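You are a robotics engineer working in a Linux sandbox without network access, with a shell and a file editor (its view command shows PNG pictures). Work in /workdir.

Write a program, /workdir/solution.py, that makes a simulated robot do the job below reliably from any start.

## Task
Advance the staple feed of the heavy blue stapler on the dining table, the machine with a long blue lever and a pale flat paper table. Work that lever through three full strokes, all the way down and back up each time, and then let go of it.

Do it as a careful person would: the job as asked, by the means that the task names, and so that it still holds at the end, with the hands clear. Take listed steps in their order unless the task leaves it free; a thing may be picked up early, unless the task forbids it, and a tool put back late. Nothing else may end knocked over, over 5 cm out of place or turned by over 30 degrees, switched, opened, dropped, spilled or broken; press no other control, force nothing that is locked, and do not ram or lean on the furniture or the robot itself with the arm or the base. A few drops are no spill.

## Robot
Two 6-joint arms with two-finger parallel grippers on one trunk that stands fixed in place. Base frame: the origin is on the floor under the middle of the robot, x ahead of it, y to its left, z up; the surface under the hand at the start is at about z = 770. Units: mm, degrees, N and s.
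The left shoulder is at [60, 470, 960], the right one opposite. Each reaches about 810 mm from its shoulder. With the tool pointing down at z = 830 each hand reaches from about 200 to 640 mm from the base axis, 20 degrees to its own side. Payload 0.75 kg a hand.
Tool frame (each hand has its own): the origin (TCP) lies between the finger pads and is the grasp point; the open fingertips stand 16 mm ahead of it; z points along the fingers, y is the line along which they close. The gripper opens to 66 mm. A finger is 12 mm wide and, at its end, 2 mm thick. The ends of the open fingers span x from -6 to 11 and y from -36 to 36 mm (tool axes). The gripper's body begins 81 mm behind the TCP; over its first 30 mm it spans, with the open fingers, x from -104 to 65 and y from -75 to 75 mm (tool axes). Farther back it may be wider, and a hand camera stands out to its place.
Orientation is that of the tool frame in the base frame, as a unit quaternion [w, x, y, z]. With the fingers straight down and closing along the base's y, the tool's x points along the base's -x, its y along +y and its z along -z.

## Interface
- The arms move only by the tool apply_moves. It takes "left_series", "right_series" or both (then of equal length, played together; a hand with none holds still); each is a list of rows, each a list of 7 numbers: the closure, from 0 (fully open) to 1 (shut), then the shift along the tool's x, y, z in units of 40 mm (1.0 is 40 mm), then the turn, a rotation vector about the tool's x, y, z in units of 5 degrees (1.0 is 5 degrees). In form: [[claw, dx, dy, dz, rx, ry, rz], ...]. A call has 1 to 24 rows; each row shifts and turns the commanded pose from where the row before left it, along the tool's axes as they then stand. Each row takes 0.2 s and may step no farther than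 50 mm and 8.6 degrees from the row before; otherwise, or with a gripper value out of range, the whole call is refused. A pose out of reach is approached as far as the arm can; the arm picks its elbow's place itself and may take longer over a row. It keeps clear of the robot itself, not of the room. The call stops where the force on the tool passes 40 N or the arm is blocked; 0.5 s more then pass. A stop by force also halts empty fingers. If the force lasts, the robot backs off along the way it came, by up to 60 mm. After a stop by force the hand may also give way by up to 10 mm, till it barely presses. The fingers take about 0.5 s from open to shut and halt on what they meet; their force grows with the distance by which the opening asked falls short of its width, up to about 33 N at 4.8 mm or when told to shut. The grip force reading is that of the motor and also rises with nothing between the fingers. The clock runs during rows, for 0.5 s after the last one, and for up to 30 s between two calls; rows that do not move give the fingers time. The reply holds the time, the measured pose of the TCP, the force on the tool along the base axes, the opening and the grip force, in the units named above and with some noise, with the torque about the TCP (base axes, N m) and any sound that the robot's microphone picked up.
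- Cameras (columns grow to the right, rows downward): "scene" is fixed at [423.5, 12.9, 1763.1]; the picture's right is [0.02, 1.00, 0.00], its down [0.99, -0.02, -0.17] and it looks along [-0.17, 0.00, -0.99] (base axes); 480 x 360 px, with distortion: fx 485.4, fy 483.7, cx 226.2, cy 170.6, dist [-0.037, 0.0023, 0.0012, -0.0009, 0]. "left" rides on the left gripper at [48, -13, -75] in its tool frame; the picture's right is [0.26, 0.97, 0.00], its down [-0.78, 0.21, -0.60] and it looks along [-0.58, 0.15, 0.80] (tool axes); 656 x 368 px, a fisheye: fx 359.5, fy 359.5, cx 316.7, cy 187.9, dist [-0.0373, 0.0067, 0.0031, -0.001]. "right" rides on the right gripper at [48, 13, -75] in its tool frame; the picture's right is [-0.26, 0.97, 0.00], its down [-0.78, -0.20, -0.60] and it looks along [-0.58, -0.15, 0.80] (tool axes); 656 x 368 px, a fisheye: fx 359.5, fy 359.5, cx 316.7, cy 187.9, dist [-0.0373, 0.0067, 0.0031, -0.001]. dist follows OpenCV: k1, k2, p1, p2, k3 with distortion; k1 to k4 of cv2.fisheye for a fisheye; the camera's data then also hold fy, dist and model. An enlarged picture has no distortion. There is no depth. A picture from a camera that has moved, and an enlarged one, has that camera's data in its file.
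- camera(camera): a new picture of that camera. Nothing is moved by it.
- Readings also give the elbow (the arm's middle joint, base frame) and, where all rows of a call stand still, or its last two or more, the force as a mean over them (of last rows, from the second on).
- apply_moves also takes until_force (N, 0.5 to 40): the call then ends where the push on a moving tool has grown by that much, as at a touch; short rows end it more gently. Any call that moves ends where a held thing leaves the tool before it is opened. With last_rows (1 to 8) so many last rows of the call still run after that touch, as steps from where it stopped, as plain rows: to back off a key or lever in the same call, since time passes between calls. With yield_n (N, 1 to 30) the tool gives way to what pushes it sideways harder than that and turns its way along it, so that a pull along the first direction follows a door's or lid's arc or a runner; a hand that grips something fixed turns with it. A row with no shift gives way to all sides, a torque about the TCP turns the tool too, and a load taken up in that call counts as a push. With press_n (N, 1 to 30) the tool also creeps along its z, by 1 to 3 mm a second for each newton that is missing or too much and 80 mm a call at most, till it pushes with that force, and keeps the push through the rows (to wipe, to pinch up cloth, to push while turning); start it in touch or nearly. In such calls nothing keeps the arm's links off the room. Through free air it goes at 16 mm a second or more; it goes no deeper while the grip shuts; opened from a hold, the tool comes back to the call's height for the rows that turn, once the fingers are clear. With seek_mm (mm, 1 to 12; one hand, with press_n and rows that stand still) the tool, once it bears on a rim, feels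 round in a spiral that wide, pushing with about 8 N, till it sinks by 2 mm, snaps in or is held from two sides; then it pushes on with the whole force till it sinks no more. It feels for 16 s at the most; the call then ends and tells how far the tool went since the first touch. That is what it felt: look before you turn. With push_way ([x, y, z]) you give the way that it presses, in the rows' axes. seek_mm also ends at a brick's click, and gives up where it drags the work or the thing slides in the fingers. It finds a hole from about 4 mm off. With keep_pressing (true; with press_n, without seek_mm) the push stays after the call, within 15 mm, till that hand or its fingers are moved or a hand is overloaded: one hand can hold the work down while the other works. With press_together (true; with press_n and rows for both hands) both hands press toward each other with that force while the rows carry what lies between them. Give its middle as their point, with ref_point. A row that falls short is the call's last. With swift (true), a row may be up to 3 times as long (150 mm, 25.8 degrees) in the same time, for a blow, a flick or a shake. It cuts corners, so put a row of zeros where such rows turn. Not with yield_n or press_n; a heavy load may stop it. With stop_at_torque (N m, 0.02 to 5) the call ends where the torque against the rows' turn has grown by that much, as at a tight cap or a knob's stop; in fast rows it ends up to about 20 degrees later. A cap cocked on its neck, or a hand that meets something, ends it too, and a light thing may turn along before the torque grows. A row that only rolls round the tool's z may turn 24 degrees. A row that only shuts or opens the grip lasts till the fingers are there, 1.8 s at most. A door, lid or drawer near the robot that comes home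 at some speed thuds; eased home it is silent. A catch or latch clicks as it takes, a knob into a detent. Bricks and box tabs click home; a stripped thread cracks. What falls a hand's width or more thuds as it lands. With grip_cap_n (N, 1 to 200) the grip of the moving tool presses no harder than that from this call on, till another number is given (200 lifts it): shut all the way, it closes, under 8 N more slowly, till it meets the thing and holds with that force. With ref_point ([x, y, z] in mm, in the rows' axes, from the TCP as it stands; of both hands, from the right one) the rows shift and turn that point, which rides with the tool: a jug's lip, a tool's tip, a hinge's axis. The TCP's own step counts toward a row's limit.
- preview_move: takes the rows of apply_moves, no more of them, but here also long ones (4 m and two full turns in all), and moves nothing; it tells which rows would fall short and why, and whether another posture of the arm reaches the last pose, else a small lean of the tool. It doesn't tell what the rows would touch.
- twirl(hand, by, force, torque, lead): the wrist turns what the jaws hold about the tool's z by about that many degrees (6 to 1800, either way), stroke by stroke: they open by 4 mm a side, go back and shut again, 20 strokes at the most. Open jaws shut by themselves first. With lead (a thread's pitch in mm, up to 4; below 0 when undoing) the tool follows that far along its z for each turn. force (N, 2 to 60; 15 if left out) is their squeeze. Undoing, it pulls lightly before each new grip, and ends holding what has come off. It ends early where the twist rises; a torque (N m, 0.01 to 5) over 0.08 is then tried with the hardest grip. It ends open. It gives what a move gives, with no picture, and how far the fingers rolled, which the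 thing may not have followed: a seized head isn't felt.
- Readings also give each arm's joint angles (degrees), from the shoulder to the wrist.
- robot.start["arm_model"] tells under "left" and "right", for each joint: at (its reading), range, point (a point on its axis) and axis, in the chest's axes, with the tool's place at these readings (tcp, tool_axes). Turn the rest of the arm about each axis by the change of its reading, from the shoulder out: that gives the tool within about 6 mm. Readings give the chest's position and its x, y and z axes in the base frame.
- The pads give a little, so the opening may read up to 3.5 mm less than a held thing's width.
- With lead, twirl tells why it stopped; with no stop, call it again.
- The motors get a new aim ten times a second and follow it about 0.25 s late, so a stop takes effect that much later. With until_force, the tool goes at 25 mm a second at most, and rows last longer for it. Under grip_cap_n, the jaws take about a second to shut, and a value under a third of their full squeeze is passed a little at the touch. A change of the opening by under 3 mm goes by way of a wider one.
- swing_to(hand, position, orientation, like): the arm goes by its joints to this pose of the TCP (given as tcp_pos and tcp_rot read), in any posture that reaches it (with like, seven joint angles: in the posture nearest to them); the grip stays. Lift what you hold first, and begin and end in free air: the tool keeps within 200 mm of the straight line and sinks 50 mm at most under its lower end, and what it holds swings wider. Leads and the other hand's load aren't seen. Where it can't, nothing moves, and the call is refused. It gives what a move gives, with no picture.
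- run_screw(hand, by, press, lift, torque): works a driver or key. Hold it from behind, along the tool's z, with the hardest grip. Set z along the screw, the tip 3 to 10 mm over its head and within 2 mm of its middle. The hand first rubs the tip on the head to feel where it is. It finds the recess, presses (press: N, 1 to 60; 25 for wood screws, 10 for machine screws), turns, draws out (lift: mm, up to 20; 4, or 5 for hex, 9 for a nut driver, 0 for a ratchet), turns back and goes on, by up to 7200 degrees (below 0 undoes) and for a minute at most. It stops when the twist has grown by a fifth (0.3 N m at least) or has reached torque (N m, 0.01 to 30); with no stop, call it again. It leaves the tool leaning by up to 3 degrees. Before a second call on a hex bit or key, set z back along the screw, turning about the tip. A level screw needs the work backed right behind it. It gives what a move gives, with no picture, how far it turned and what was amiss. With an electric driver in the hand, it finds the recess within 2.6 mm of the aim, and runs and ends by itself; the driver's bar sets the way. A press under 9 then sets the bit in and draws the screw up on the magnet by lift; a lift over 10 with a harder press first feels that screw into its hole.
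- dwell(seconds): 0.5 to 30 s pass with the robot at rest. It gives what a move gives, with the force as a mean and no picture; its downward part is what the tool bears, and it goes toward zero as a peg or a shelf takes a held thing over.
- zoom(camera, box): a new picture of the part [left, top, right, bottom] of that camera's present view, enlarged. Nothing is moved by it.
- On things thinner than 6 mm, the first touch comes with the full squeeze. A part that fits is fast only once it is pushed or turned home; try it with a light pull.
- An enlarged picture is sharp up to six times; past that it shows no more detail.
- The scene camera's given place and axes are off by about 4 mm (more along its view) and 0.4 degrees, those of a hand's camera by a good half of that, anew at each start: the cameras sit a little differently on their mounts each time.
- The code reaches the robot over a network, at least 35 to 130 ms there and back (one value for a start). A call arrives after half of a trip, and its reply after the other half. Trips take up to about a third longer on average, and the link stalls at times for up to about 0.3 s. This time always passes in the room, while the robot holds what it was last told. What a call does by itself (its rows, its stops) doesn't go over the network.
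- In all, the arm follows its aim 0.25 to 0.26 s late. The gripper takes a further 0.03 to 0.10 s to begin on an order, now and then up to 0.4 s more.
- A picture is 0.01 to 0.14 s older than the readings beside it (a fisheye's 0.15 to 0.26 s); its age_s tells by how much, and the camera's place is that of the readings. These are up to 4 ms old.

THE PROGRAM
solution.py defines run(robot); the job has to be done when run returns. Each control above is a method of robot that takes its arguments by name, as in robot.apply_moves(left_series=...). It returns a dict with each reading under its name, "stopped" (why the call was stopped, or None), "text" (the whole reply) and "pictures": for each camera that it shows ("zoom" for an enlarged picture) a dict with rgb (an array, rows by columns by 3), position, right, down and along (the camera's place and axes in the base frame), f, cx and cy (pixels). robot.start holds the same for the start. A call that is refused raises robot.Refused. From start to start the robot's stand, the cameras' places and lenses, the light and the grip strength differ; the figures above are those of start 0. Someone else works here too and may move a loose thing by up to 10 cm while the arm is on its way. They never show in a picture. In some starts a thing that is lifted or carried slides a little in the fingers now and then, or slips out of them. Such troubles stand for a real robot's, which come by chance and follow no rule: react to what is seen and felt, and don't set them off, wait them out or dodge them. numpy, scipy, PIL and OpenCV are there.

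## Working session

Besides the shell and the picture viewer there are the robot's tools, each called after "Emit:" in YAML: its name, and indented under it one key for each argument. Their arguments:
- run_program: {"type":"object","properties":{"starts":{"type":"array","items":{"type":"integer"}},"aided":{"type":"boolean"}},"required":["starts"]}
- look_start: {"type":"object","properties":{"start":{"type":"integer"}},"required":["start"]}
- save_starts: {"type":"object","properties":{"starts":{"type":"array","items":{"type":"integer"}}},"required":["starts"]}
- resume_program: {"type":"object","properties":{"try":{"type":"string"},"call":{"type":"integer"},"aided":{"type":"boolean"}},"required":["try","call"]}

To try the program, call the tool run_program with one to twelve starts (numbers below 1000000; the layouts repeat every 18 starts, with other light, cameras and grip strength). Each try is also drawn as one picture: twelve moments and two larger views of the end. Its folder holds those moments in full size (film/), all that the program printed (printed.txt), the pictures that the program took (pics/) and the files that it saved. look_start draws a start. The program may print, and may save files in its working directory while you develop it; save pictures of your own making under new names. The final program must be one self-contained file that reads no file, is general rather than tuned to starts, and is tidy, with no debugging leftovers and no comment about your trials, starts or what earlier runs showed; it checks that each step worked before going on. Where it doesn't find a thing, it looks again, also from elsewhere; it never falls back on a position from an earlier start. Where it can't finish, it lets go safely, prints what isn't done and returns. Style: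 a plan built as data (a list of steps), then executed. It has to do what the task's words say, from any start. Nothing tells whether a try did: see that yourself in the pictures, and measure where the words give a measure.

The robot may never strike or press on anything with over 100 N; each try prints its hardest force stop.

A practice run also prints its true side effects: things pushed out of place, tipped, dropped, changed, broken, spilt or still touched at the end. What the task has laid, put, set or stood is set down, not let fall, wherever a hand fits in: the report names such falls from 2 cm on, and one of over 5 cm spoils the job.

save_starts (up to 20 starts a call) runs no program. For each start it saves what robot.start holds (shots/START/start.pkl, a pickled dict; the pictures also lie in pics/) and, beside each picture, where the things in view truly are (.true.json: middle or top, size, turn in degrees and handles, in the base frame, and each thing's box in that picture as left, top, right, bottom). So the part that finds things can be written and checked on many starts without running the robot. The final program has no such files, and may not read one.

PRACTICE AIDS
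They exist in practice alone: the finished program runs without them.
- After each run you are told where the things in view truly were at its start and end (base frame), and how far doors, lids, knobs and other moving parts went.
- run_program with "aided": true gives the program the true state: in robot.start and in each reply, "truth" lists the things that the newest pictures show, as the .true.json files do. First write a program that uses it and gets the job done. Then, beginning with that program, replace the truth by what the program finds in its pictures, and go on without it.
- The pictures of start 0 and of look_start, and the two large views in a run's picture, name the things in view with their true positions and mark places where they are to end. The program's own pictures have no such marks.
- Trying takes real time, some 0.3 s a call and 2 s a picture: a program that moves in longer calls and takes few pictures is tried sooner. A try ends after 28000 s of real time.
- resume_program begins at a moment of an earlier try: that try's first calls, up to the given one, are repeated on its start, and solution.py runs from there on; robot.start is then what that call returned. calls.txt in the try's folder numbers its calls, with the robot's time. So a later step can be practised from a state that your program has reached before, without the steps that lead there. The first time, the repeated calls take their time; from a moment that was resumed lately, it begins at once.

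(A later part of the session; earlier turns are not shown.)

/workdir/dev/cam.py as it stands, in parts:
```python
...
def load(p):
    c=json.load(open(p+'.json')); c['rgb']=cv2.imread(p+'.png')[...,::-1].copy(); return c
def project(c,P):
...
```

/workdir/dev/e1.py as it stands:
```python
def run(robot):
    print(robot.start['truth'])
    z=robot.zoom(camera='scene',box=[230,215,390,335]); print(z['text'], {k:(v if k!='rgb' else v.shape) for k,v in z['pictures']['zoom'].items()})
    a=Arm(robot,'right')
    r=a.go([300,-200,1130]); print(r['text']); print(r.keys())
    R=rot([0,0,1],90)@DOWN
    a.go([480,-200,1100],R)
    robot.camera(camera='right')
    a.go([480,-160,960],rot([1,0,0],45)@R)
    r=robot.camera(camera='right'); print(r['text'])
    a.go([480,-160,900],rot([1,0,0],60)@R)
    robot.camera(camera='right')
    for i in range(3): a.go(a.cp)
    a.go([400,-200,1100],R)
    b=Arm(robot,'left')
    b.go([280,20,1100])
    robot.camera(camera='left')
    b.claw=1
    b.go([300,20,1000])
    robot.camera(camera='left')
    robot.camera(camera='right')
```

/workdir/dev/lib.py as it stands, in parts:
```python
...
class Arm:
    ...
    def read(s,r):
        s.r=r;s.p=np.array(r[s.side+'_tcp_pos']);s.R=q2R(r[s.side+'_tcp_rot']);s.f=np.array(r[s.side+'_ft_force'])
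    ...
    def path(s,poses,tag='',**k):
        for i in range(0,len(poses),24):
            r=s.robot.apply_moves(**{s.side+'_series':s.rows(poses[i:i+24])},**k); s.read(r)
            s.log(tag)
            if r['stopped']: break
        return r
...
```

```bash
cd /workdir/runs/005_start7; head -22 printed.txt | cut -c1-200; cat > /workdir/dev/sheet.py <<'EOF'
import sys,glob,cv2,numpy as np,os
d=sys.argv[1];pat=sys.argv[2].split(',') if len(sys.argv)>2 else ['']
cols=int(sys.argv[3]) if len(sys.argv)>3 else 3
W=1440//cols;H=W*368//656
fs=[f for f in sorted(glob.glob(d+'/*.png')) if any(p in os.path.basename(f) for p in pat) and not os.path.basename(f).startswith('000')]
o=[]
for f in fs:
    m=cv2.imread(f);s=min(W/m.shape[1],H/m.shape[0]);m=cv2.resize(m,None,fx=s,fy=s,interpolation=cv2.INTER_AREA)[:H,:W]
    b=np.zeros((H,W,3),np.uint8);b[:m.shape[0],:m.shape[1]]=m;cv2.putText(b,os.path.basename(f)[:-4],(4,16),0,.5,(0,255,255));o.append(b)
while len(o)%cols:o.append(o[0]*0)
cv2.imwrite('/workdir/pics/c.png',np.vstack([np.hstack(o[i:i+cols]) for i in range(0,len(o),cols)]))
EOF
python3 /workdir/dev/sheet.py pics
```

```text
 right t 3.4 cmd [ 406. -210. 1091.] err [-1.9  0.2  1.1] rerr [ 0.3  0.3 -0.2] f [-14.7  -5.   -9.2] w 66.0 None [-0.0] []
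 right t 5.2 cmd [ 466. -180.  941.] err [0.2 0.9 6.1] rerr [ 0.2 -0.3  0.4] f [2.1 0.5 5.2] w 66.0 None [-0.0] []
 left t 8.9 cmd [ 455.6  180.  1003.4] err [ 0.1 -2.3  5.6] rerr [ 0.2 -0.9 -0.2] f [ 3.4 -2.1  6.2] w 66.0 None [-0.0] []
 left t 10.2 cmd [ 455.6  100.  1003.4] err [-3.1  1.2  2.9] rerr [ 0.   0.2 -0.4] f [-15.3   7.1   3.1] w 66.0 None [-0.0] []
 left t 12.0 cmd [ 455.6   20.  1003.4] err [-1.   4.6  1.3] rerr [ 0.1  0.2 -0.3] f [-14.5  12.5   3.1] w 66.0 None [-0.0] []
 left t 13.3 cmd [ 455.6   20.  1003.4] err [2.7 3.6 4.5] rerr [-0.5  0.5  0.6] f [-10.    5.6   3.7] w 24.7 None [5.4] []
4 left t 14.4 cmd [446.5  20.  998.2] err [8.  3.3 6.9] rerr [-0.9  0.5  1. ] f [15.1 -5.7  5.4] w 24.7 None [7.2] []
8 left t 15.6 cmd [437.8  20.  992.4] err [9.1 3.  7. ] rerr [-1.1  0.9  0.9] f [15.  -5.9  4.9] w 24.7 None [10.7] []
12 left t 16.6 cmd [429.6  20.  985.9] err [9.3 3.  6.5] rerr [-1.1  0.9  0.9] f [16.  -6.7  5. ] w 24.7 None [14.6] []
16 left t 17.6 cmd [421.8  20.  978.9] err [9.8 2.8 6.2] rerr [-1.1  1.1  1.1] f [16.9 -8.2  3.3] w 24.5 None [18.4] []
20 left t 18.5 cmd [414.5  20.  971.4] err [11.8  2.7  7.5] rerr [-1.1  1.9  1.5] f [14.3 -5.4  4.6] w 24.5 None [21.3] []
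24 left t 19.5 cmd [407.8  20.  963.3] err [13.   2.9  9.4] rerr [-0.9  2.8  1.8] f [13.7 -8.1  7.2] w 24.5 None [24.3] []
28 left t 20.5 cmd [401.6  20.  954.9] err [14.3  2.9 11.8] rerr [-0.9  3.2  2.2] f [ 15.3 -12.5   7.5] w 24.5 None [27.1] []
32 left t 21.5 cmd [396.1  20.  946. ] err [15.8  3.1 14.5] rerr [-1.4  3.1  2.1] f [ 15.1 -10.3   8.1] w 24.7 None [29.8] []
36 left t 22.5 cmd [391.2  20.  936.8] err [15.9  2.8 16.2] rerr [-1.5  3.   2.5] f [14.2 -9.4 10.3] w 25.2 None [33.0] []
40 left t 23.4 cmd [386.9  20.  927.2] err [16.2  3.2 17.8] rerr [-1.8  3.   2.5] f [14.3 -9.3 11. ] w 25.2 None [36.3] []
44 left t 24.4 cmd [383.3  20.  917.4] err [16.4  2.9 20.4] rerr [-2.1  3.1  2.4] f [13.8 -7.2 11.4] w 25.4 None [39.1] []
48 left t 25.5 cmd [380.5  20.  907.3] err [16.7  2.7 23.2] rerr [-2.   3.   2.1] f [ 8.1 -3.  15.1] w 25.9 None [42.0] []
52 left t 26.5 cmd [378.3  20.  897. ] err [16.3  2.3 25.6] rerr [-2.7  2.7  1.9] f [ 9.2 -2.4 15.7] w 26.2 None [45.0] []
56 left t 27.4 cmd [376.8  20.  886.7] err [15.7  2.1 27.3] rerr [-2.8  2.2  1.9] f [ 3.6  4.7 17.6] w 26.6 None [48.2] []
     ['heard: thud']
60 left t 28.4 cmd [376.1  20.  876.2] err [15.6  2.1 32.9] rerr [-3.2  2.7  2. ] f [ 3.   3.5 21.2] w 27.1 None [50.0] []
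```

View /workdir/pics/c.png

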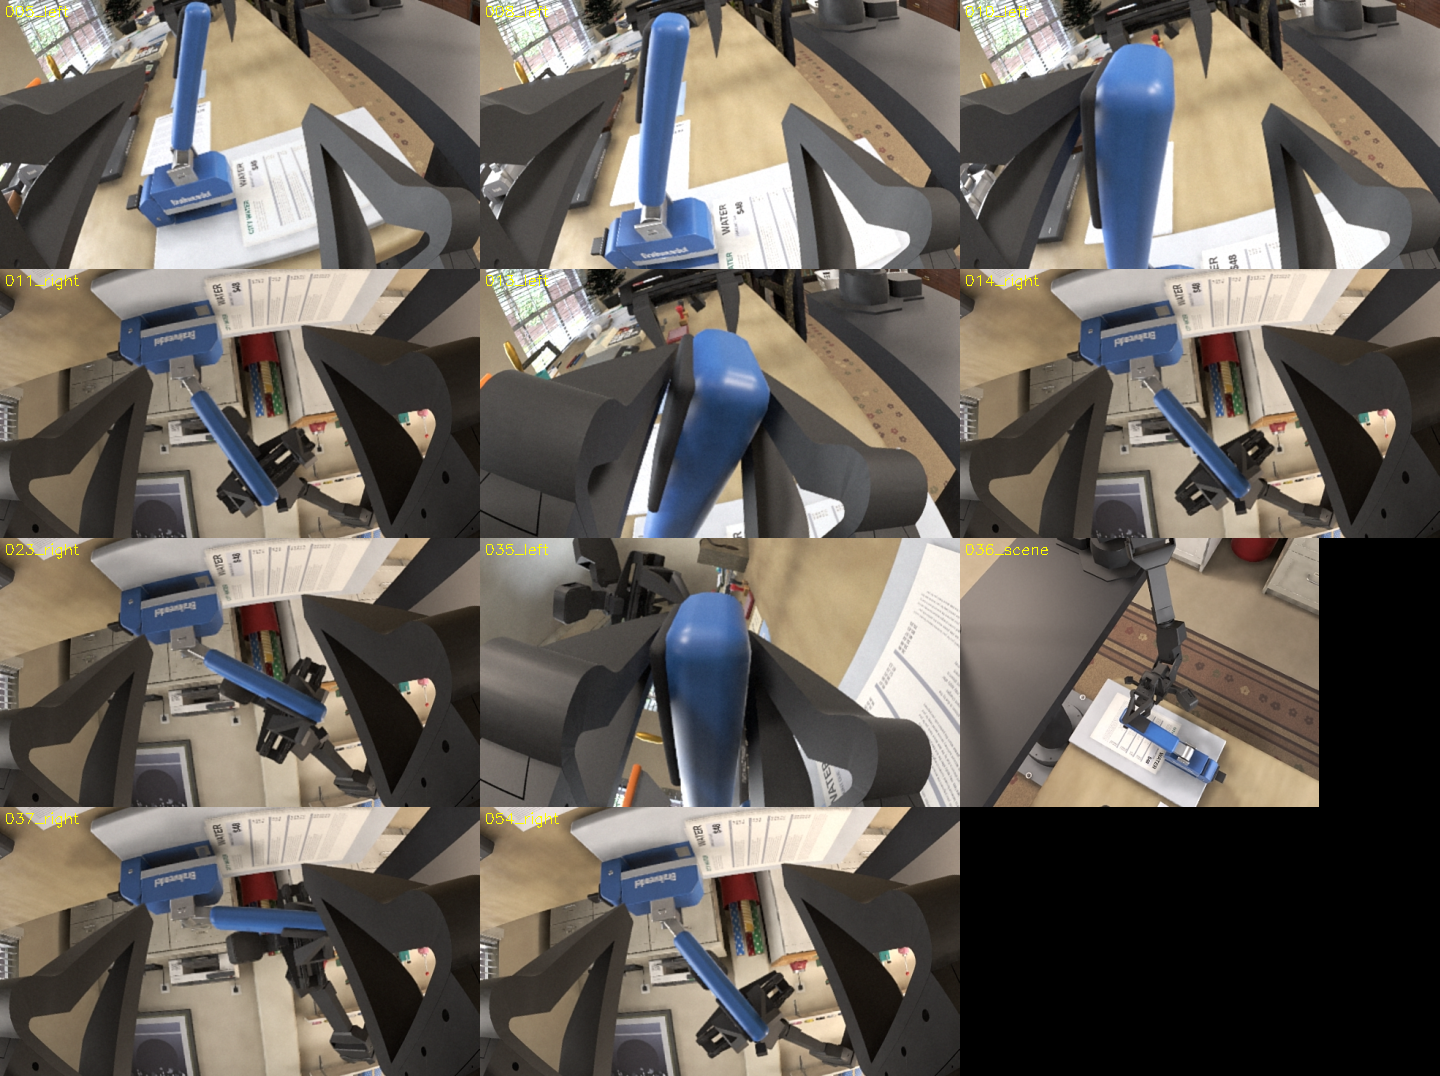

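Emit:
save_starts:
  starts: [18,19,20,21,22,23,24,25,26,27,28,29,30,31,32,33,34,35,36,37]

```text
shots/18: start.pkl, pics/000_scene.true.json, pics/000_right.true.json, pics/000_left.true.json
shots/19: start.pkl, pics/000_scene.true.json, pics/000_right.true.json, pics/000_left.true.json
shots/20: start.pkl, pics/000_scene.true.json, pics/000_right.true.json, pics/000_left.true.json
shots/21: start.pkl, pics/000_scene.true.json, pics/000_right.true.json, pics/000_left.true.json
shots/22: start.pkl, pics/000_scene.true.json, pics/000_right.true.json, pics/000_left.true.json
shots/23: start.pkl, pics/000_scene.true.json, pics/000_right.true.json, pics/000_left.true.json
shots/24: start.pkl, pics/000_scene.true.json, pics/000_right.true.json, pics/000_left.true.json
shots/25: start.pkl, pics/000_scene.true.json, pics/000_right.true.json, pics/000_left.true.json
shots/26: start.pkl, pics/000_scene.true.json, pics/000_right.true.json, pics/000_left.true.json
shots/27: start.pkl, pics/000_scene.true.json, pics/000_right.true.json, pics/000_left.true.json
shots/28: start.pkl, pics/000_scene.true.json, pics/000_right.true.json, pics/000_left.true.json
shots/29: start.pkl, pics/000_scene.true.json, pics/000_right.true.json, pics/000_left.true.json
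shots/30: start.pkl, pics/000_scene.true.json, pics/000_right.true.json, pics/000_left.true.json
shots/31: start.pkl, pics/000_scene.true.json, pics/000_right.true.json, pics/000_left.true.json
shots/32: start.pkl, pics/000_scene.true.json, pics/000_right.true.json, pics/000_left.true.json
shots/33: start.pkl, pics/000_scene.true.json, pics/000_right.true.json, pics/000_left.true.json
shots/34: start.pkl, pics/000_scene.true.json, pics/000_right.true.json, pics/000_left.true.json
shots/35: start.pkl, pics/000_scene.true.json, pics/000_right.true.json, pics/000_left.true.json
shots/36: start.pkl, pics/000_scene.true.json, pics/000_right.true.json, pics/000_left.true.json
shots/37: start.pkl, pics/000_scene.true.json, pics/000_right.true.json, pics/000_left.true.json
```

Emit:
save_starts:
  starts: [38,39,40,41,42,43,44,45,46,47,48,49,50,51,52,53,54,55,56,57]

```text
shots/38: start.pkl, pics/000_scene.true.json, pics/000_right.true.json, pics/000_left.true.json
shots/39: start.pkl, pics/000_scene.true.json, pics/000_right.true.json, pics/000_left.true.json
shots/40: start.pkl, pics/000_scene.true.json, pics/000_right.true.json, pics/000_left.true.json
shots/41: start.pkl, pics/000_scene.true.json, pics/000_right.true.json, pics/000_left.true.json
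shots/42: start.pkl, pics/000_scene.true.json, pics/000_right.true.json, pics/000_left.true.json
shots/43: start.pkl, pics/000_scene.true.json, pics/000_right.true.json, pics/000_left.true.json
shots/44: start.pkl, pics/000_scene.true.json, pics/000_right.true.json, pics/000_left.true.json
shots/45: start.pkl, pics/000_scene.true.json, pics/000_right.true.json, pics/000_left.true.json
shots/46: start.pkl, pics/000_scene.true.json, pics/000_right.true.json, pics/000_left.true.json
shots/47: start.pkl, pics/000_scene.true.json, pics/000_right.true.json, pics/000_left.true.json
shots/48: start.pkl, pics/000_scene.true.json, pics/000_right.true.json, pics/000_left.true.json
shots/49: start.pkl, pics/000_scene.true.json, pics/000_right.true.json, pics/000_left.true.json
shots/50: start.pkl, pics/000_scene.true.json, pics/000_right.true.json, pics/000_left.true.json
shots/51: start.pkl, pics/000_scene.true.json, pics/000_right.true.json, pics/000_left.true.json
shots/52: start.pkl, pics/000_scene.true.json, pics/000_right.true.json, pics/000_left.true.json
shots/53: start.pkl, pics/000_scene.true.json, pics/000_right.true.json, pics/000_left.true.json
shots/54: start.pkl, pics/000_scene.true.json, pics/000_right.true.json, pics/000_left.true.json
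shots/55: start.pkl, pics/000_scene.true.json, pics/000_right.true.json, pics/000_left.true.json
shots/56: start.pkl, pics/000_scene.true.json, pics/000_right.true.json, pics/000_left.true.json
shots/57: start.pkl, pics/000_scene.true.json, pics/000_right.true.json, pics/000_left.true.json
```

```bash
cd /workdir; cat > dev/col.py <<'EOF'
from cam import *
import pickle
o=[]
for i in range(56):
    c=pickle.load(open(f'/workdir/shots/{i}/start.pkl','rb'))['pictures']['scene']
    t={a['name']:a for a in json.load(open(f'/workdir/shots/{i}/pics/000_scene.true.json'))['things']}
    P=np.array(t['heavy stapler lever']['pivot'])
    x,y=project(c,P+[-15,0,30]).astype(int)
    m=np.pad(c['rgb'],((70,70),(70,70),(0,0)))[y:y+140,x+25:x+115]
    f=m.astype(float);b=(f[...,2]-f[...,0])/(f[...,2]+f[...,0]+20)
    g=cv2.applyColorMap(np.clip(b*512,0,255).astype(np.uint8),cv2.COLORMAP_TURBO)
    m=np.hstack([m[...,::-1],g]);cv2.putText(m,str(i),(92,12),0,.4,(255,255,255));o.append(m)
cv2.imwrite('/workdir/pics/c.png',np.vstack([np.hstack(o[i:i+8]) for i in range(0,56,8)]))
EOF
cd dev; python3 col.py
```

```text
(no output)
```

View /workdir/pics/c.png

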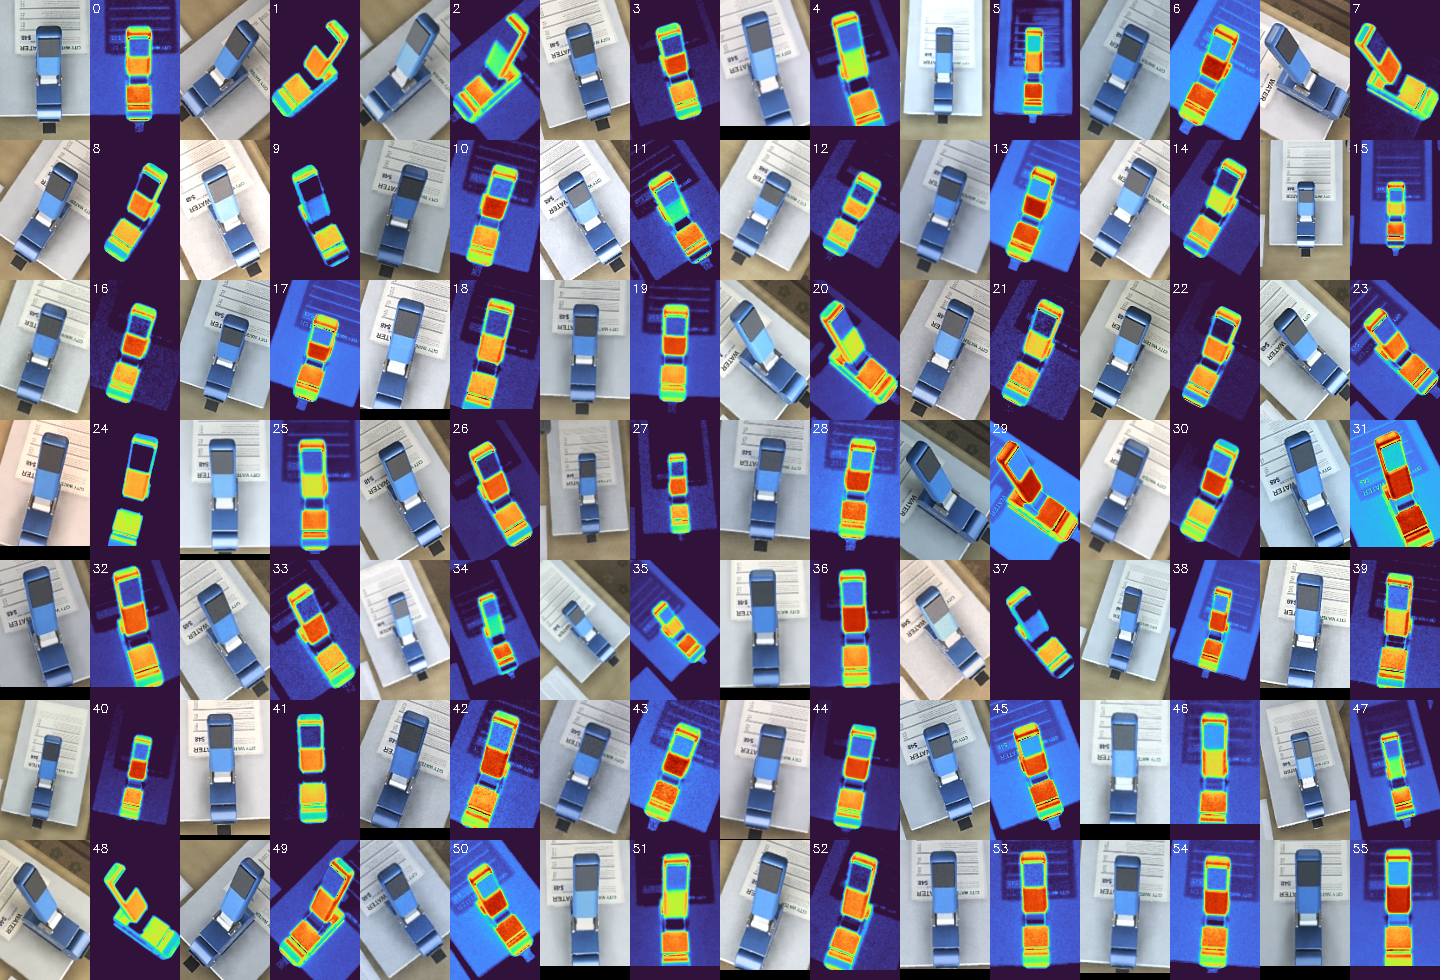

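```bash
cd /workdir; cat > dev/vision.py <<'EOF'
"""Work the lever of the heavy blue stapler through three full strokes.

The stapler is found by fitting its blue outline to the pictures.  The nearer hand
takes the lever from the side and rolls with it along its arc; the other hand's
camera looks along the hinge and measures the lever at both ends of each stroke.

Units are mm and degrees.  A pose is a pair (position, rotation matrix).
"""
import cv2
import numpy as np
from scipy.spatial.transform import Rotation

X, Y, Z = np.eye(3)


class Trouble(Exception):
    """A step did not work."""


def turn(vector):
    """The matrix of a rotation vector."""
    return Rotation.from_rotvec(vector, degrees=True).as_matrix()


def turn_vector(matrix):
    return Rotation.from_matrix(matrix).as_rotvec(degrees=True)


def length(vector):
    return float(np.linalg.norm(vector))


def compose(frame, pose):
    """A pose that is given in a frame, as seen from outside that frame."""
    return frame[0] + frame[1] @ pose[0], frame[1] @ pose[1]


# ----------------------------------------------------------------------------------
# The stapler.  Its frame: origin in the lever's hinge, x to the rear, z up.
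# The lever's angle counts from its rest (0) down to its lower stop (STROKE).

REST_SLOPE = 62.0
STROKE = 50.0
HINGE_HEIGHT = 101.0
TABLE_Z = 770.0


def prism(profile, half_width):
    return np.array([(x, y, z) for x, z in profile for y in (-half_width, half_width)], float)


def block(x0, x1, z0, z1, half_width, bevel=0.0):
    """The corners of a box with bevelled edges."""
    cuts = bevel * (1 - np.eye(3)) if bevel else [(0, 0, 0)]
    return np.vstack([prism([(x, z) for x in (x0 + a, x1 - a) for z in (z0 + c, z1 - c)],
                            half_width - b) for a, b, c in cuts])


# Convex parts as (corners, is blue); later ones hide earlier ones.
BODY = [
    (block(-45, 77, -81, -78, 27), True),
    (prism([(46, -81), (46, -20), (62, -20), (77, -35), (77, -81)], 27), True),
    (block(-47, 45, -58, -49, 22), False),
    (prism([(-47, -49), (-47, -26), (-37, -13), (45, -13), (45, -49)], 22), True),
    (block(-14, 14, -13, 11, 20), False),
]
SHANK = (block(-38, 0, -6, 6, 14), False)
HANDLE = (block(-177, -36, -10.5, 10.5, 21, bevel=4), True)
PAD = (block(-170, -113, 10.5, 13.5, 17), False)


def lever_axes(angle):
    """The lever's axes in the stapler's frame: -x to its tip, z out of its pad."""
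    return turn(Y * (REST_SLOPE - angle))


# ----------------------------------------------------------------------------------
# Seeing

# An open finger in the tool frame, drawn a little too large.
FINGER = np.array([(x, y, 18) for x in (-8, 13) for y in (31, 38)]
                  + [(x, y, -50) for x in (-40, 24) for y in (31, 100)], float)


def project(picture, points):
    """The pixels of points in the base frame."""
    rays = points - picture["position"]
    x, y, z = (rays @ picture[axis] for axis in ("right", "down", "along"))
    if picture.get("model") == "fisheye":
        aside = np.hypot(x, y) + 1e-9
        t = np.minimum(np.arctan2(aside, z), 1.5)
        scale = t * np.polyval([*picture["dist"][::-1], 1], t * t) / aside
        u, v = x * scale, y * scale
    else:
        k1, k2, p1, p2, k3 = picture.get("dist", np.zeros(5))
        x, y = x / np.maximum(z, 1), y / np.maximum(z, 1)
        r = x * x + y * y
        scale = np.polyval([k3, k2, k1, 1], r)
        u = x * scale + 2 * p1 * x * y + p2 * (r + 2 * x * x)
        v = y * scale + 2 * p2 * x * y + p1 * (r + 2 * y * y)
    return np.stack([picture["f"] * u + picture["cx"],
                     picture.get("fy", picture["f"]) * v + picture["cy"]], axis=-1)


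def point_at(picture, pixel, height):
    """Roughly where the ray through a pixel meets a level plane."""
    u, v = (np.asarray(pixel) - (picture["cx"], picture["cy"])) / picture["f"]
    t = np.hypot(u, v) + 1e-9
    depth = t / np.tan(t) if picture.get("model") == "fisheye" else 1.0
    ray = u * picture["right"] + v * picture["down"] + depth * picture["along"]
    return picture["position"] + ray * (height - picture["position"][2]) / min(ray[2], -0.05)


def paint(canvas, picture, corners, value):
    """Fill the outline of a convex part."""
    rays = corners - picture["position"]
    ahead = rays.mean(axis=0) / length(rays.mean(axis=0))
    across = np.linalg.svd(ahead[None])[2][1:]
    flat = rays @ across.T / np.maximum(rays @ ahead, 1)[:, None]
    rim = corners[cv2.convexHull(flat.astype(np.float32), returnPoints=False)[:, 0]]
    edges = np.linspace(rim, np.roll(rim, -1, axis=0), 6, endpoint=False, axis=1)
    pixels = np.clip(project(picture, edges.reshape(-1, 3)), -2000, 2000)
    cv2.fillPoly(canvas, [np.round(pixels * 16).astype(np.int32)], value, cv2.LINE_AA, 4)


class View:
    """A picture reduced to its strong blue, to which the stapler can be fitted.

    A stance is the pair (pose of the stapler, angle of its lever).
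    """

    def __init__(self, picture, tool=None):
        self.picture = picture
        rgb = cv2.GaussianBlur(picture["rgb"].astype(np.float32), (0, 0), 0.7)
        tint = (rgb[..., 2] - rgb[..., 0]) / (rgb[..., 2] + rgb[..., 0] + 20)
        self.blue = np.clip((tint - np.percentile(tint, 75) - 0.10) / 0.12, 0, 1)
        clear = np.full(tint.shape, 255, np.uint8)
        if tool is not None:
            for side in (1, -1):
                paint(clear, picture, tool[0] + FINGER * (1, side, 1) @ tool[1].T, 0)
        self.clear = clear.astype(np.float32) / 255

    def outline(self, stance):
        """Where the picture would be blue."""
        (hinge, axes), angle = stance
        lever = axes @ lever_axes(angle)
        pad_shows = (self.picture["position"] - hinge) @ lever[:, 2] > PAD[0][:, 2].min()
        moving = [SHANK, HANDLE, PAD] if pad_shows else [SHANK, PAD, HANDLE]
        canvas = np.zeros(self.blue.shape, np.uint8)
        for parts, frame in ((BODY, axes), (moving, lever)):
            for corners, is_blue in parts:
                paint(canvas, self.picture, hinge + corners @ frame.T, 255 * is_blue)
        return canvas.astype(np.float32) / 255

    def mismatch(self, stance, level):
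        """Outline less picture, halved in size so many times."""
        difference = (self.outline(stance) - self.blue) * self.clear
        for _ in range(level):
            difference = cv2.pyrDown(difference)
        return difference.ravel()

    def overlap(self, stance):
        """How well (0 to 1) the outline agrees with the blue in and around it."""
        outline = self.outline(stance) * self.clear
        if outline.sum() < 200:
            return 0.0
        margin = int(0.3 * np.sqrt(outline.sum())) | 1
        blue = self.blue * self.clear * cv2.dilate(outline, np.ones((margin, margin)))
        return float(np.minimum(outline, blue).sum() / np.maximum(outline, blue).sum())

    def fit(self, stance_of, guesses, expected, spread, level=4):
        """Refine the best guess, coarse to fine; give the values and their overlap."""
        values = np.array(min(guesses, key=lambda v: length(self.mismatch(stance_of(v), level))),
                          float)
        pull = 2.0 / np.asarray(spread, float)

        def errors(v):
            return np.r_[self.mismatch(stance_of(v), level), pull * (v - expected)]

        while level > 0:
            now, nudge = errors(values), 0.3 * 2 ** level
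            for _ in range(8):
                slopes = np.array([errors(values + d) - errors(values - d)
                                   for d in nudge * np.eye(len(values))]) / (2 * nudge)
                step = np.linalg.solve(slopes @ slopes.T, -slopes @ now)
                trial = min((values + k * step for k in (0, 0.5, 1, 2)),
                            key=lambda v: length(errors(v)))
                moved, values, now = length(trial - values), trial, errors(trial)
                if moved < 0.1 * nudge:
                    break
            level -= 1
        return values, self.overlap(stance_of(values))

    def find_upright(self):
        """Search the picture for the stapler standing on the table: (pose, overlap)."""
        def stance_of(v):
            return (v[:3], turn(Z * v[3])), 0.0

        patches = cv2.dilate((self.blue * self.clear > 0.6).astype(np.uint8), np.ones((7, 7)))
        _, _, stats, middles = cv2.connectedComponentsWithStats(patches)
        areas = stats[1:, cv2.CC_STAT_AREA]
        best = None, 0.0
        for index in np.argsort(-areas)[:5]:
            if areas[index] < 200:
                break
            middle = point_at(self.picture, middles[index + 1], TABLE_Z + HINGE_HEIGHT)
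            guesses = [np.r_[middle + (dx, dy, 0), yaw] for yaw in range(-180, 180, 20)
                       for dx in (-40, -20, 0, 20, 40) for dy in (-25, 0, 25)]
            values, overlap = self.fit(stance_of, guesses, np.r_[middle, 0],
                                       (300, 300, 3, 300), level=3)
            if overlap > best[1]:
                best = stance_of(values)[0], overlap
        return best
EOF
cat > dev/t1.py <<'EOF'
from vision import *
import pickle,json,time,sys
np.set_printoptions(precision=1,suppress=True)
cv2.setNumThreads(1)
for i in range(int(sys.argv[1]),58,2):
    c=pickle.load(open(f'/workdir/shots/{i}/start.pkl','rb'))['pictures']['scene']
    t={a['name']:a for a in json.load(open(f'/workdir/shots/{i}/pics/000_scene.true.json'))['things']}
    P=np.array(t['heavy stapler lever']['pivot']);t0=time.time()
    pose,ov=View(c).find_upright()
    print(i,pose[0]-P,round(turn_vector(pose[1])[2],1),round(ov,2),round(time.time()-t0,1),end=' | ')
EOF
cd dev; export OMP_NUM_THREADS=1; python3 t1.py 0 > a.txt & python3 t1.py 1 > b.txt; wait; cat a.txt b.txt
```

```text
0 [-0.3  4.8 -0.8] -1.2 0.62 2.1 | 2 [-0.5 -6.1  0.4] -0.2 0.66 1.4 | 4 [ 5.2 -1.2 -0.6] -1.4 0.71 1.1 | 6 [ 7.1 -7.2 -1.5] -0.9 0.69 0.7 | 8 [-1.2  1.3 -0. ] -0.2 0.67 1.5 | 10 [ 6.  -4.3 -0.2] -1.1 0.69 1.9 | 12 [ 2.1 -4.1 -0.3] -0.0 0.63 0.8 | 14 [-6.7 -4.1 -0.2] -0.1 0.63 2.4 | 16 [ 3.3 -6.9 -1.8] -0.2 0.68 1.3 | 18 [12.5 -7.8 -0. ] 0.3 0.69 2.5 | 20 [ 1.7 -1.1 -1.2] 0.0 0.77 0.8 | 22 [ 8.  -1.7 -0.8] -0.4 0.65 0.8 | 24 [ 5.2 -1.8 -0.2] 1.0 0.7 1.4 | 26 [ 5.6  4.3 -0.2] 0.5 0.69 1.5 | 28 [-7.   3.6 -2.1] 0.6 0.66 2.6 | 30 [ 1.1 -9.9 -0. ] -0.3 0.67 1.5 | 32 [-2.7  3.3 -1.6] -1.3 0.73 1.5 | 34 [ 1.2  1.7 -0.5] -0.3 0.55 2.3 | 36 [-3.5 -3.2 -2. ] -0.0 0.68 1.2 | 38 [-6.5 -0.9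 -0.6] 0.3 0.67 3.6 | 40 [12.   3.3 -0.6] -0.5 0.65 1.7 | 42 [ 4.1 -7.3 -0.7] 0.2 0.7 2.4 | 44 [ 5.9  0.8 -2. ] 0.1 0.63 2.5 | 46 [ 5.1 -4.3 -1.3] -0.5 0.67 1.6 | 48 [ 5.1  2.8 -0. ] 0.3 0.72 0.9 | 50 [-2.2  7.4 -1.4] 0.7 0.67 0.8 | 52 [ 6.2 -4.9 -1.3] 0.3 0.67 1.5 | 54 [-0.5 -0.9 -0.7] -0.2 0.66 1.6 | 56 [-0.8 -3.1 -2.1] -0.2 0.64 3.1 | 1 [ 2.9 -7.8 -1.3] 0.5 0.69 1.5 | 3 [-1.7  4.3 -0.1] 0.3 0.68 0.7 | 5 [-1.8 -5.9 -1.2] 1.1 0.63 2.1 | 7 [-2.3 -3.8 -0. ] -0.1 0.78 0.7 | 9 [ 7.3  3.1 -2.1] 1.2 0.56 2.4 | 11 [ 8.1  0.6 -2. ] 0.4 0.61 0.8 | 13 [ 4.4 -5.9 -1.4] -0.4 0.68 0.6 | 15 [ 4.  -0.7 -0.2] 0.5 0.58 1.2 | 17 [ 6.8  3.  -1.7] 0.9 0.67 0.7 | 19 [-0.6 -2.2 -1.2] 0.5 0.68 1.9 | 21 [ 2.4 -3.9 -1.2] -0.3 0.68 1.4 | 23 [ 3.3  4.8 -0.8] 0.8 0.66 0.8 | 25 [ 3.3 -3.9 -2. ] -0.0 0.63 2.3 | 27 [ 2.3  6.8 -0.2] -0.4 0.66 2.3 | 29 [-0.8 -2.8 -1.8] -0.6 0.74 0.8 | 31 [ 6.8  8.8 -1.3] -1.2 0.7 1.5 | 33 [ 8.9  1.1 -0.2] 0.3 0.72 0.6 | 35 [-0.3  5.  -0.1] -0.1 0.65 1.5 | 37 [ 2.3  4.2 -1.9] 1.9 0.53 2.4 | 39 [ 3.3 -0.9 -0.3] 0.7 0.66 2.5 | 41 [-5.1 -7.7 -0. ] -0.2 0.66 1.2 | 43 [ 0.6 -4.  -0.7] -0.4 0.66 1.5 | 45 [-0.9  4.5 -1.3] 0.6 0.68 0.9 | 47 [10.4  1.6 -0.4] 0.3 0.65 2.9 | 49 [-1.8  5.2 -1.6] 0.6 0.7 1.5 | 51 [ 4.7 -0.9 -0.3] -0.4 0.68 1.3 | 53 [-3.  -1.7 -1.4] -0.1 0.66 1.3 | 55 [-1.6  3.5 -0.2] -0.6 0.68 1.0 | 57 [-4.4  0.8 -3. ] 0.1 0.53 2.9 | 
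```

```bash
cd /workdir/dev; python3 - <<'EOF'
s=open('vision.py').read()
a=s.index('def paint(');b=s.index('class View')
s=s[:a]+'''def draw(picture, parts):
    """A mask of convex parts, given as (corners, 0 or 1) and painted in their order."""
    height, width = picture["rgb"].shape[:2]
    canvas = np.zeros((2 * height, 2 * width), np.uint8)
    for corners, value in parts:
        rays = corners - picture["position"]
        ahead = rays.mean(axis=0) / length(rays.mean(axis=0))
        across = np.linalg.svd(ahead[None])[2][1:]
        flat = rays @ across.T / np.maximum(rays @ ahead, 1)[:, None]
        rim = corners[cv2.convexHull(flat.astype(np.float32), returnPoints=False)[:, 0]]
        edges = np.linspace(rim, np.roll(rim, -1, axis=0), 6, endpoint=False, axis=1)
        pixels = 2 * np.clip(project(picture, edges.reshape(-1, 3)), -2000, 2000) + 0.5
        cv2.fillPoly(canvas, [np.round(16 * pixels).astype(np.int32)], 255 * value, shift=4)
    return cv2.resize(canvas, (width, height), interpolation=cv2.INTER_AREA) / np.float32(255)


'''+s[b:]
a=s.index('        clear = np.full');b=s.index('    def outline')
s=s[:a]+'''        sides = () if tool is None else (1, -1)
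        self.clear = 1 - draw(picture, [(tool[0] + FINGER * (1, side, 1) @ tool[1].T, 1)
                                        for side in sides])

'''+s[b:]
a=s.index('        canvas = np.zeros(self.blue');b=s.index('    def mismatch')
s=s[:a]+'''        return draw(self.picture, [(hinge + corners @ frame.T, is_blue)
                                   for parts, frame in ((BODY, axes), (moving, lever))
                                   for corners, is_blue in parts])

'''+s[b:]
open('vision.py','w').write(s)
EOF
cat > t2.py <<'EOF'
from vision import *
import pickle,json,time,sys,cam
np.set_printoptions(precision=1,suppress=True)
def load(p):
    c=cam.load(p);return {k:(np.array(v) if isinstance(v,list) else v) for k,v in c.items()}
def tool_of(c,side):
    s=1 if side=='left' else -1
    A=np.array([[.26*s,.97,0],[-.78,.205*s,-.6],[-.58,.15*s,.8]]);B=np.array([c['right'],c['down'],c['along']])
    R=Rotation.from_matrix(B.T@A).as_matrix();return c['position']-R@[48,-13*s,-75],R
def overlay(v,st,k=1):
    m=cv2.resize(v.picture['rgb'],None,fx=k,fy=k,interpolation=cv2.INTER_CUBIC)
    for a,col in((v.outline(st),(255,0,0)),(v.clear,(0,255,0))):
        cs,_=cv2.findContours((cv2.resize(a,None,fx=k,fy=k)>.5).astype(np.uint8),cv2.RETR_LIST,cv2.CHAIN_APPROX_NONE);cv2.drawContours(m,cs,-1,col,1)
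    return m
if __name__=='__main__':
  P=np.array([526,20,871.]);o=[]
  for n,ang in [('005_start7/pics/006_left',0),('005_start7/pics/008_left',0),('005_start7/pics/010_left',0),('005_start7/pics/011_right',0),('005_start7/pics/023_right',27.1),('005_start7/pics/037_right',50),('003_start7/pics/016_left',0),('003_start7/pics/004_right',0)]:
    c=load('/workdir/runs/'+n);T=tool_of(c,n.split('_')[-1]);v=View(c,T)
    def st(x):
        Q=turn(x[3:6]).T;return (T[0]+Q@(P-T[0]-x[:3]),Q),ang
    t0=time.time()
    x,ov=v.fit(st,[np.r_[a*c['right']+b*c['down'],0,0,0] for a in range(-45,46,15) for b in range(-45,46,15)],np.zeros(6),[12]*3+[4]*3)
    print(n,x,round(ov,3),round(time.time()-t0,1));o.append(overlay(v,st(x)))
  cv2.imwrite('/workdir/pics/c.png',np.vstack([np.hstack(o[i:i+2]) for i in (0,2,4,6)])[...,::-1])
EOF
python3 t2.py
```

```text
Traceback (most recent call last):
  File "/workdir/dev/t2.py", line 18, in <module>
    c=load('/workdir/runs/'+n);T=tool_of(c,n.split('_')[-1]);v=View(c,T)
  File "/workdir/dev/t2.py", line 5, in load
    c=cam.load(p);return {k:(np.array(v) if isinstance(v,list) else v) for k,v in c.items()}
  File "/workdir/dev/cam.py", line 3, in load
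    c=json.load(open(p+'.json')); c['rgb']=cv2.imread(p+'.png')[...,::-1].copy(); return c
                ~~~~^^^^^^^^^^^
FileNotFoundError: [Errno 2] No such file or directory: '/workdir/runs/005_start7/pics/006_left.json'
```

View /workdir/pics/c.png

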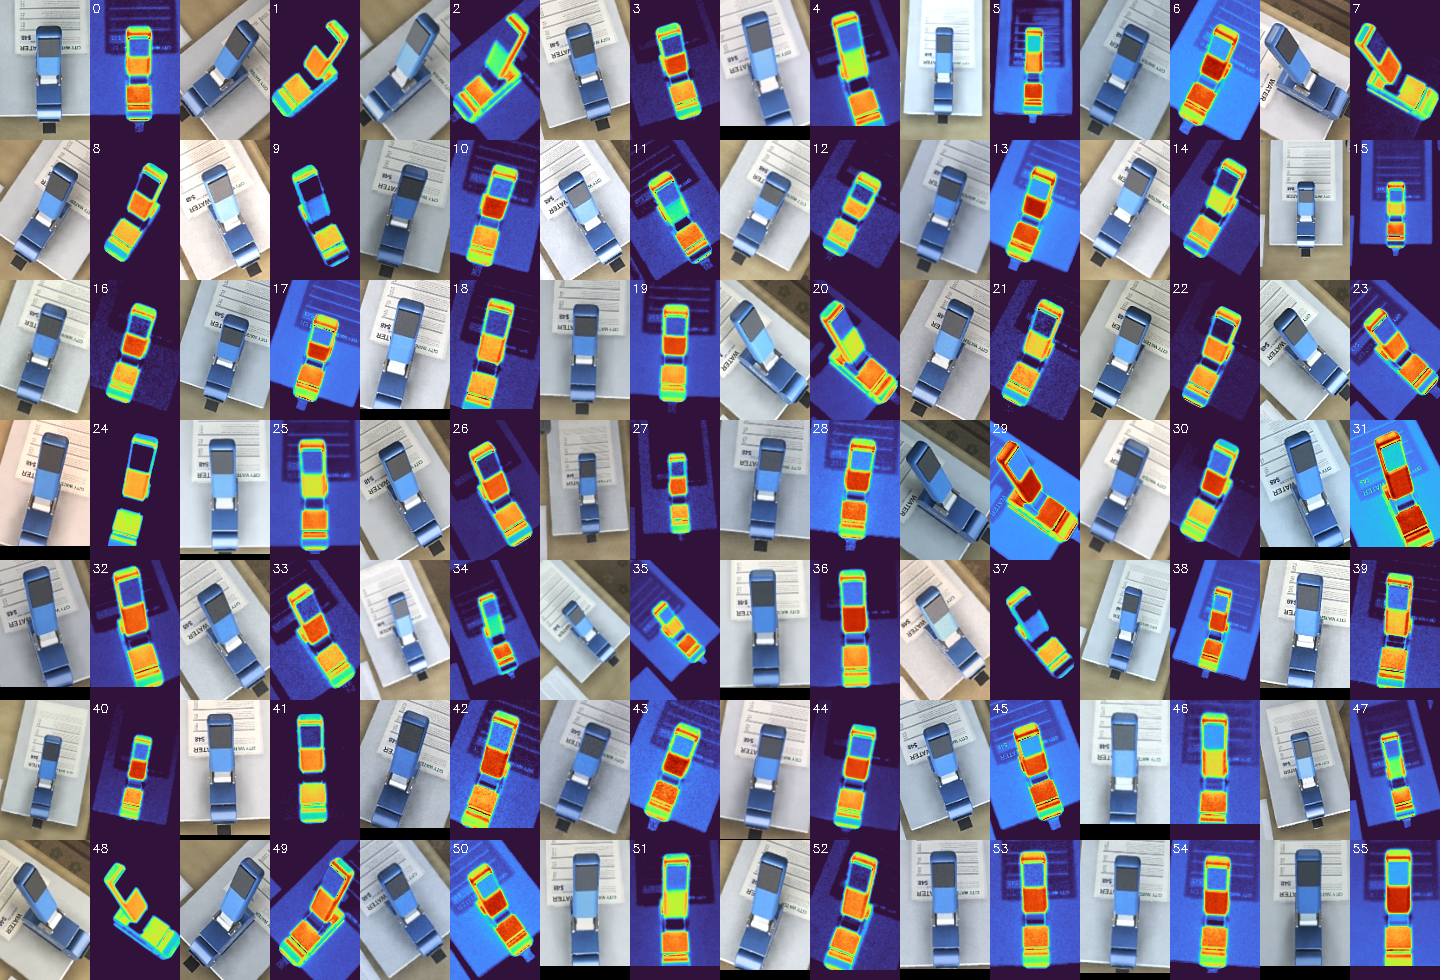

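```bash
cd /workdir/dev; ls ../runs/005_start7/pics/*.png | xargs -n1 basename | tr '\n' ' '; sed -i 's/006_left/005_left/' t2.py; python3 t2.py
```

```text
000_left.png 000_right.png 000_scene.png 005_left.png 008_left.png 010_left.png 011_right.png 013_left.png 014_right.png 023_right.png 035_left.png 036_scene.png 037_right.png 054_right.png 005_start7/pics/005_left [-22.4  -1.5  -1.1   1.2  -3.6  -4.8] 0.831 0.6
005_start7/pics/008_left [-19.2   0.2  -4.   -0.1  -3.4  -5.1] 0.85 0.6
005_start7/pics/010_left [-21.1   1.   -1.2  -0.6  -3.3  -5. ] 0.965 0.7
005_start7/pics/011_right [-13.8  -4.4   3.8  -1.3  -3.3   3.5] 0.839 0.6
005_start7/pics/023_right [-13.4  -3.8   1.3  -1.2  -4.1   3.9] 0.808 0.7
005_start7/pics/037_right [-11.2 -10.8   0.6  -0.6  -4.6   5.3] 0.768 0.7
003_start7/pics/016_left [-3.5  4.   7.3  2.7  1.  -0.7] 0.773 0.6
003_start7/pics/004_right [-8.8 -7.2 11.1 -0.2 -0.8  3.2] 0.828 0.6
```

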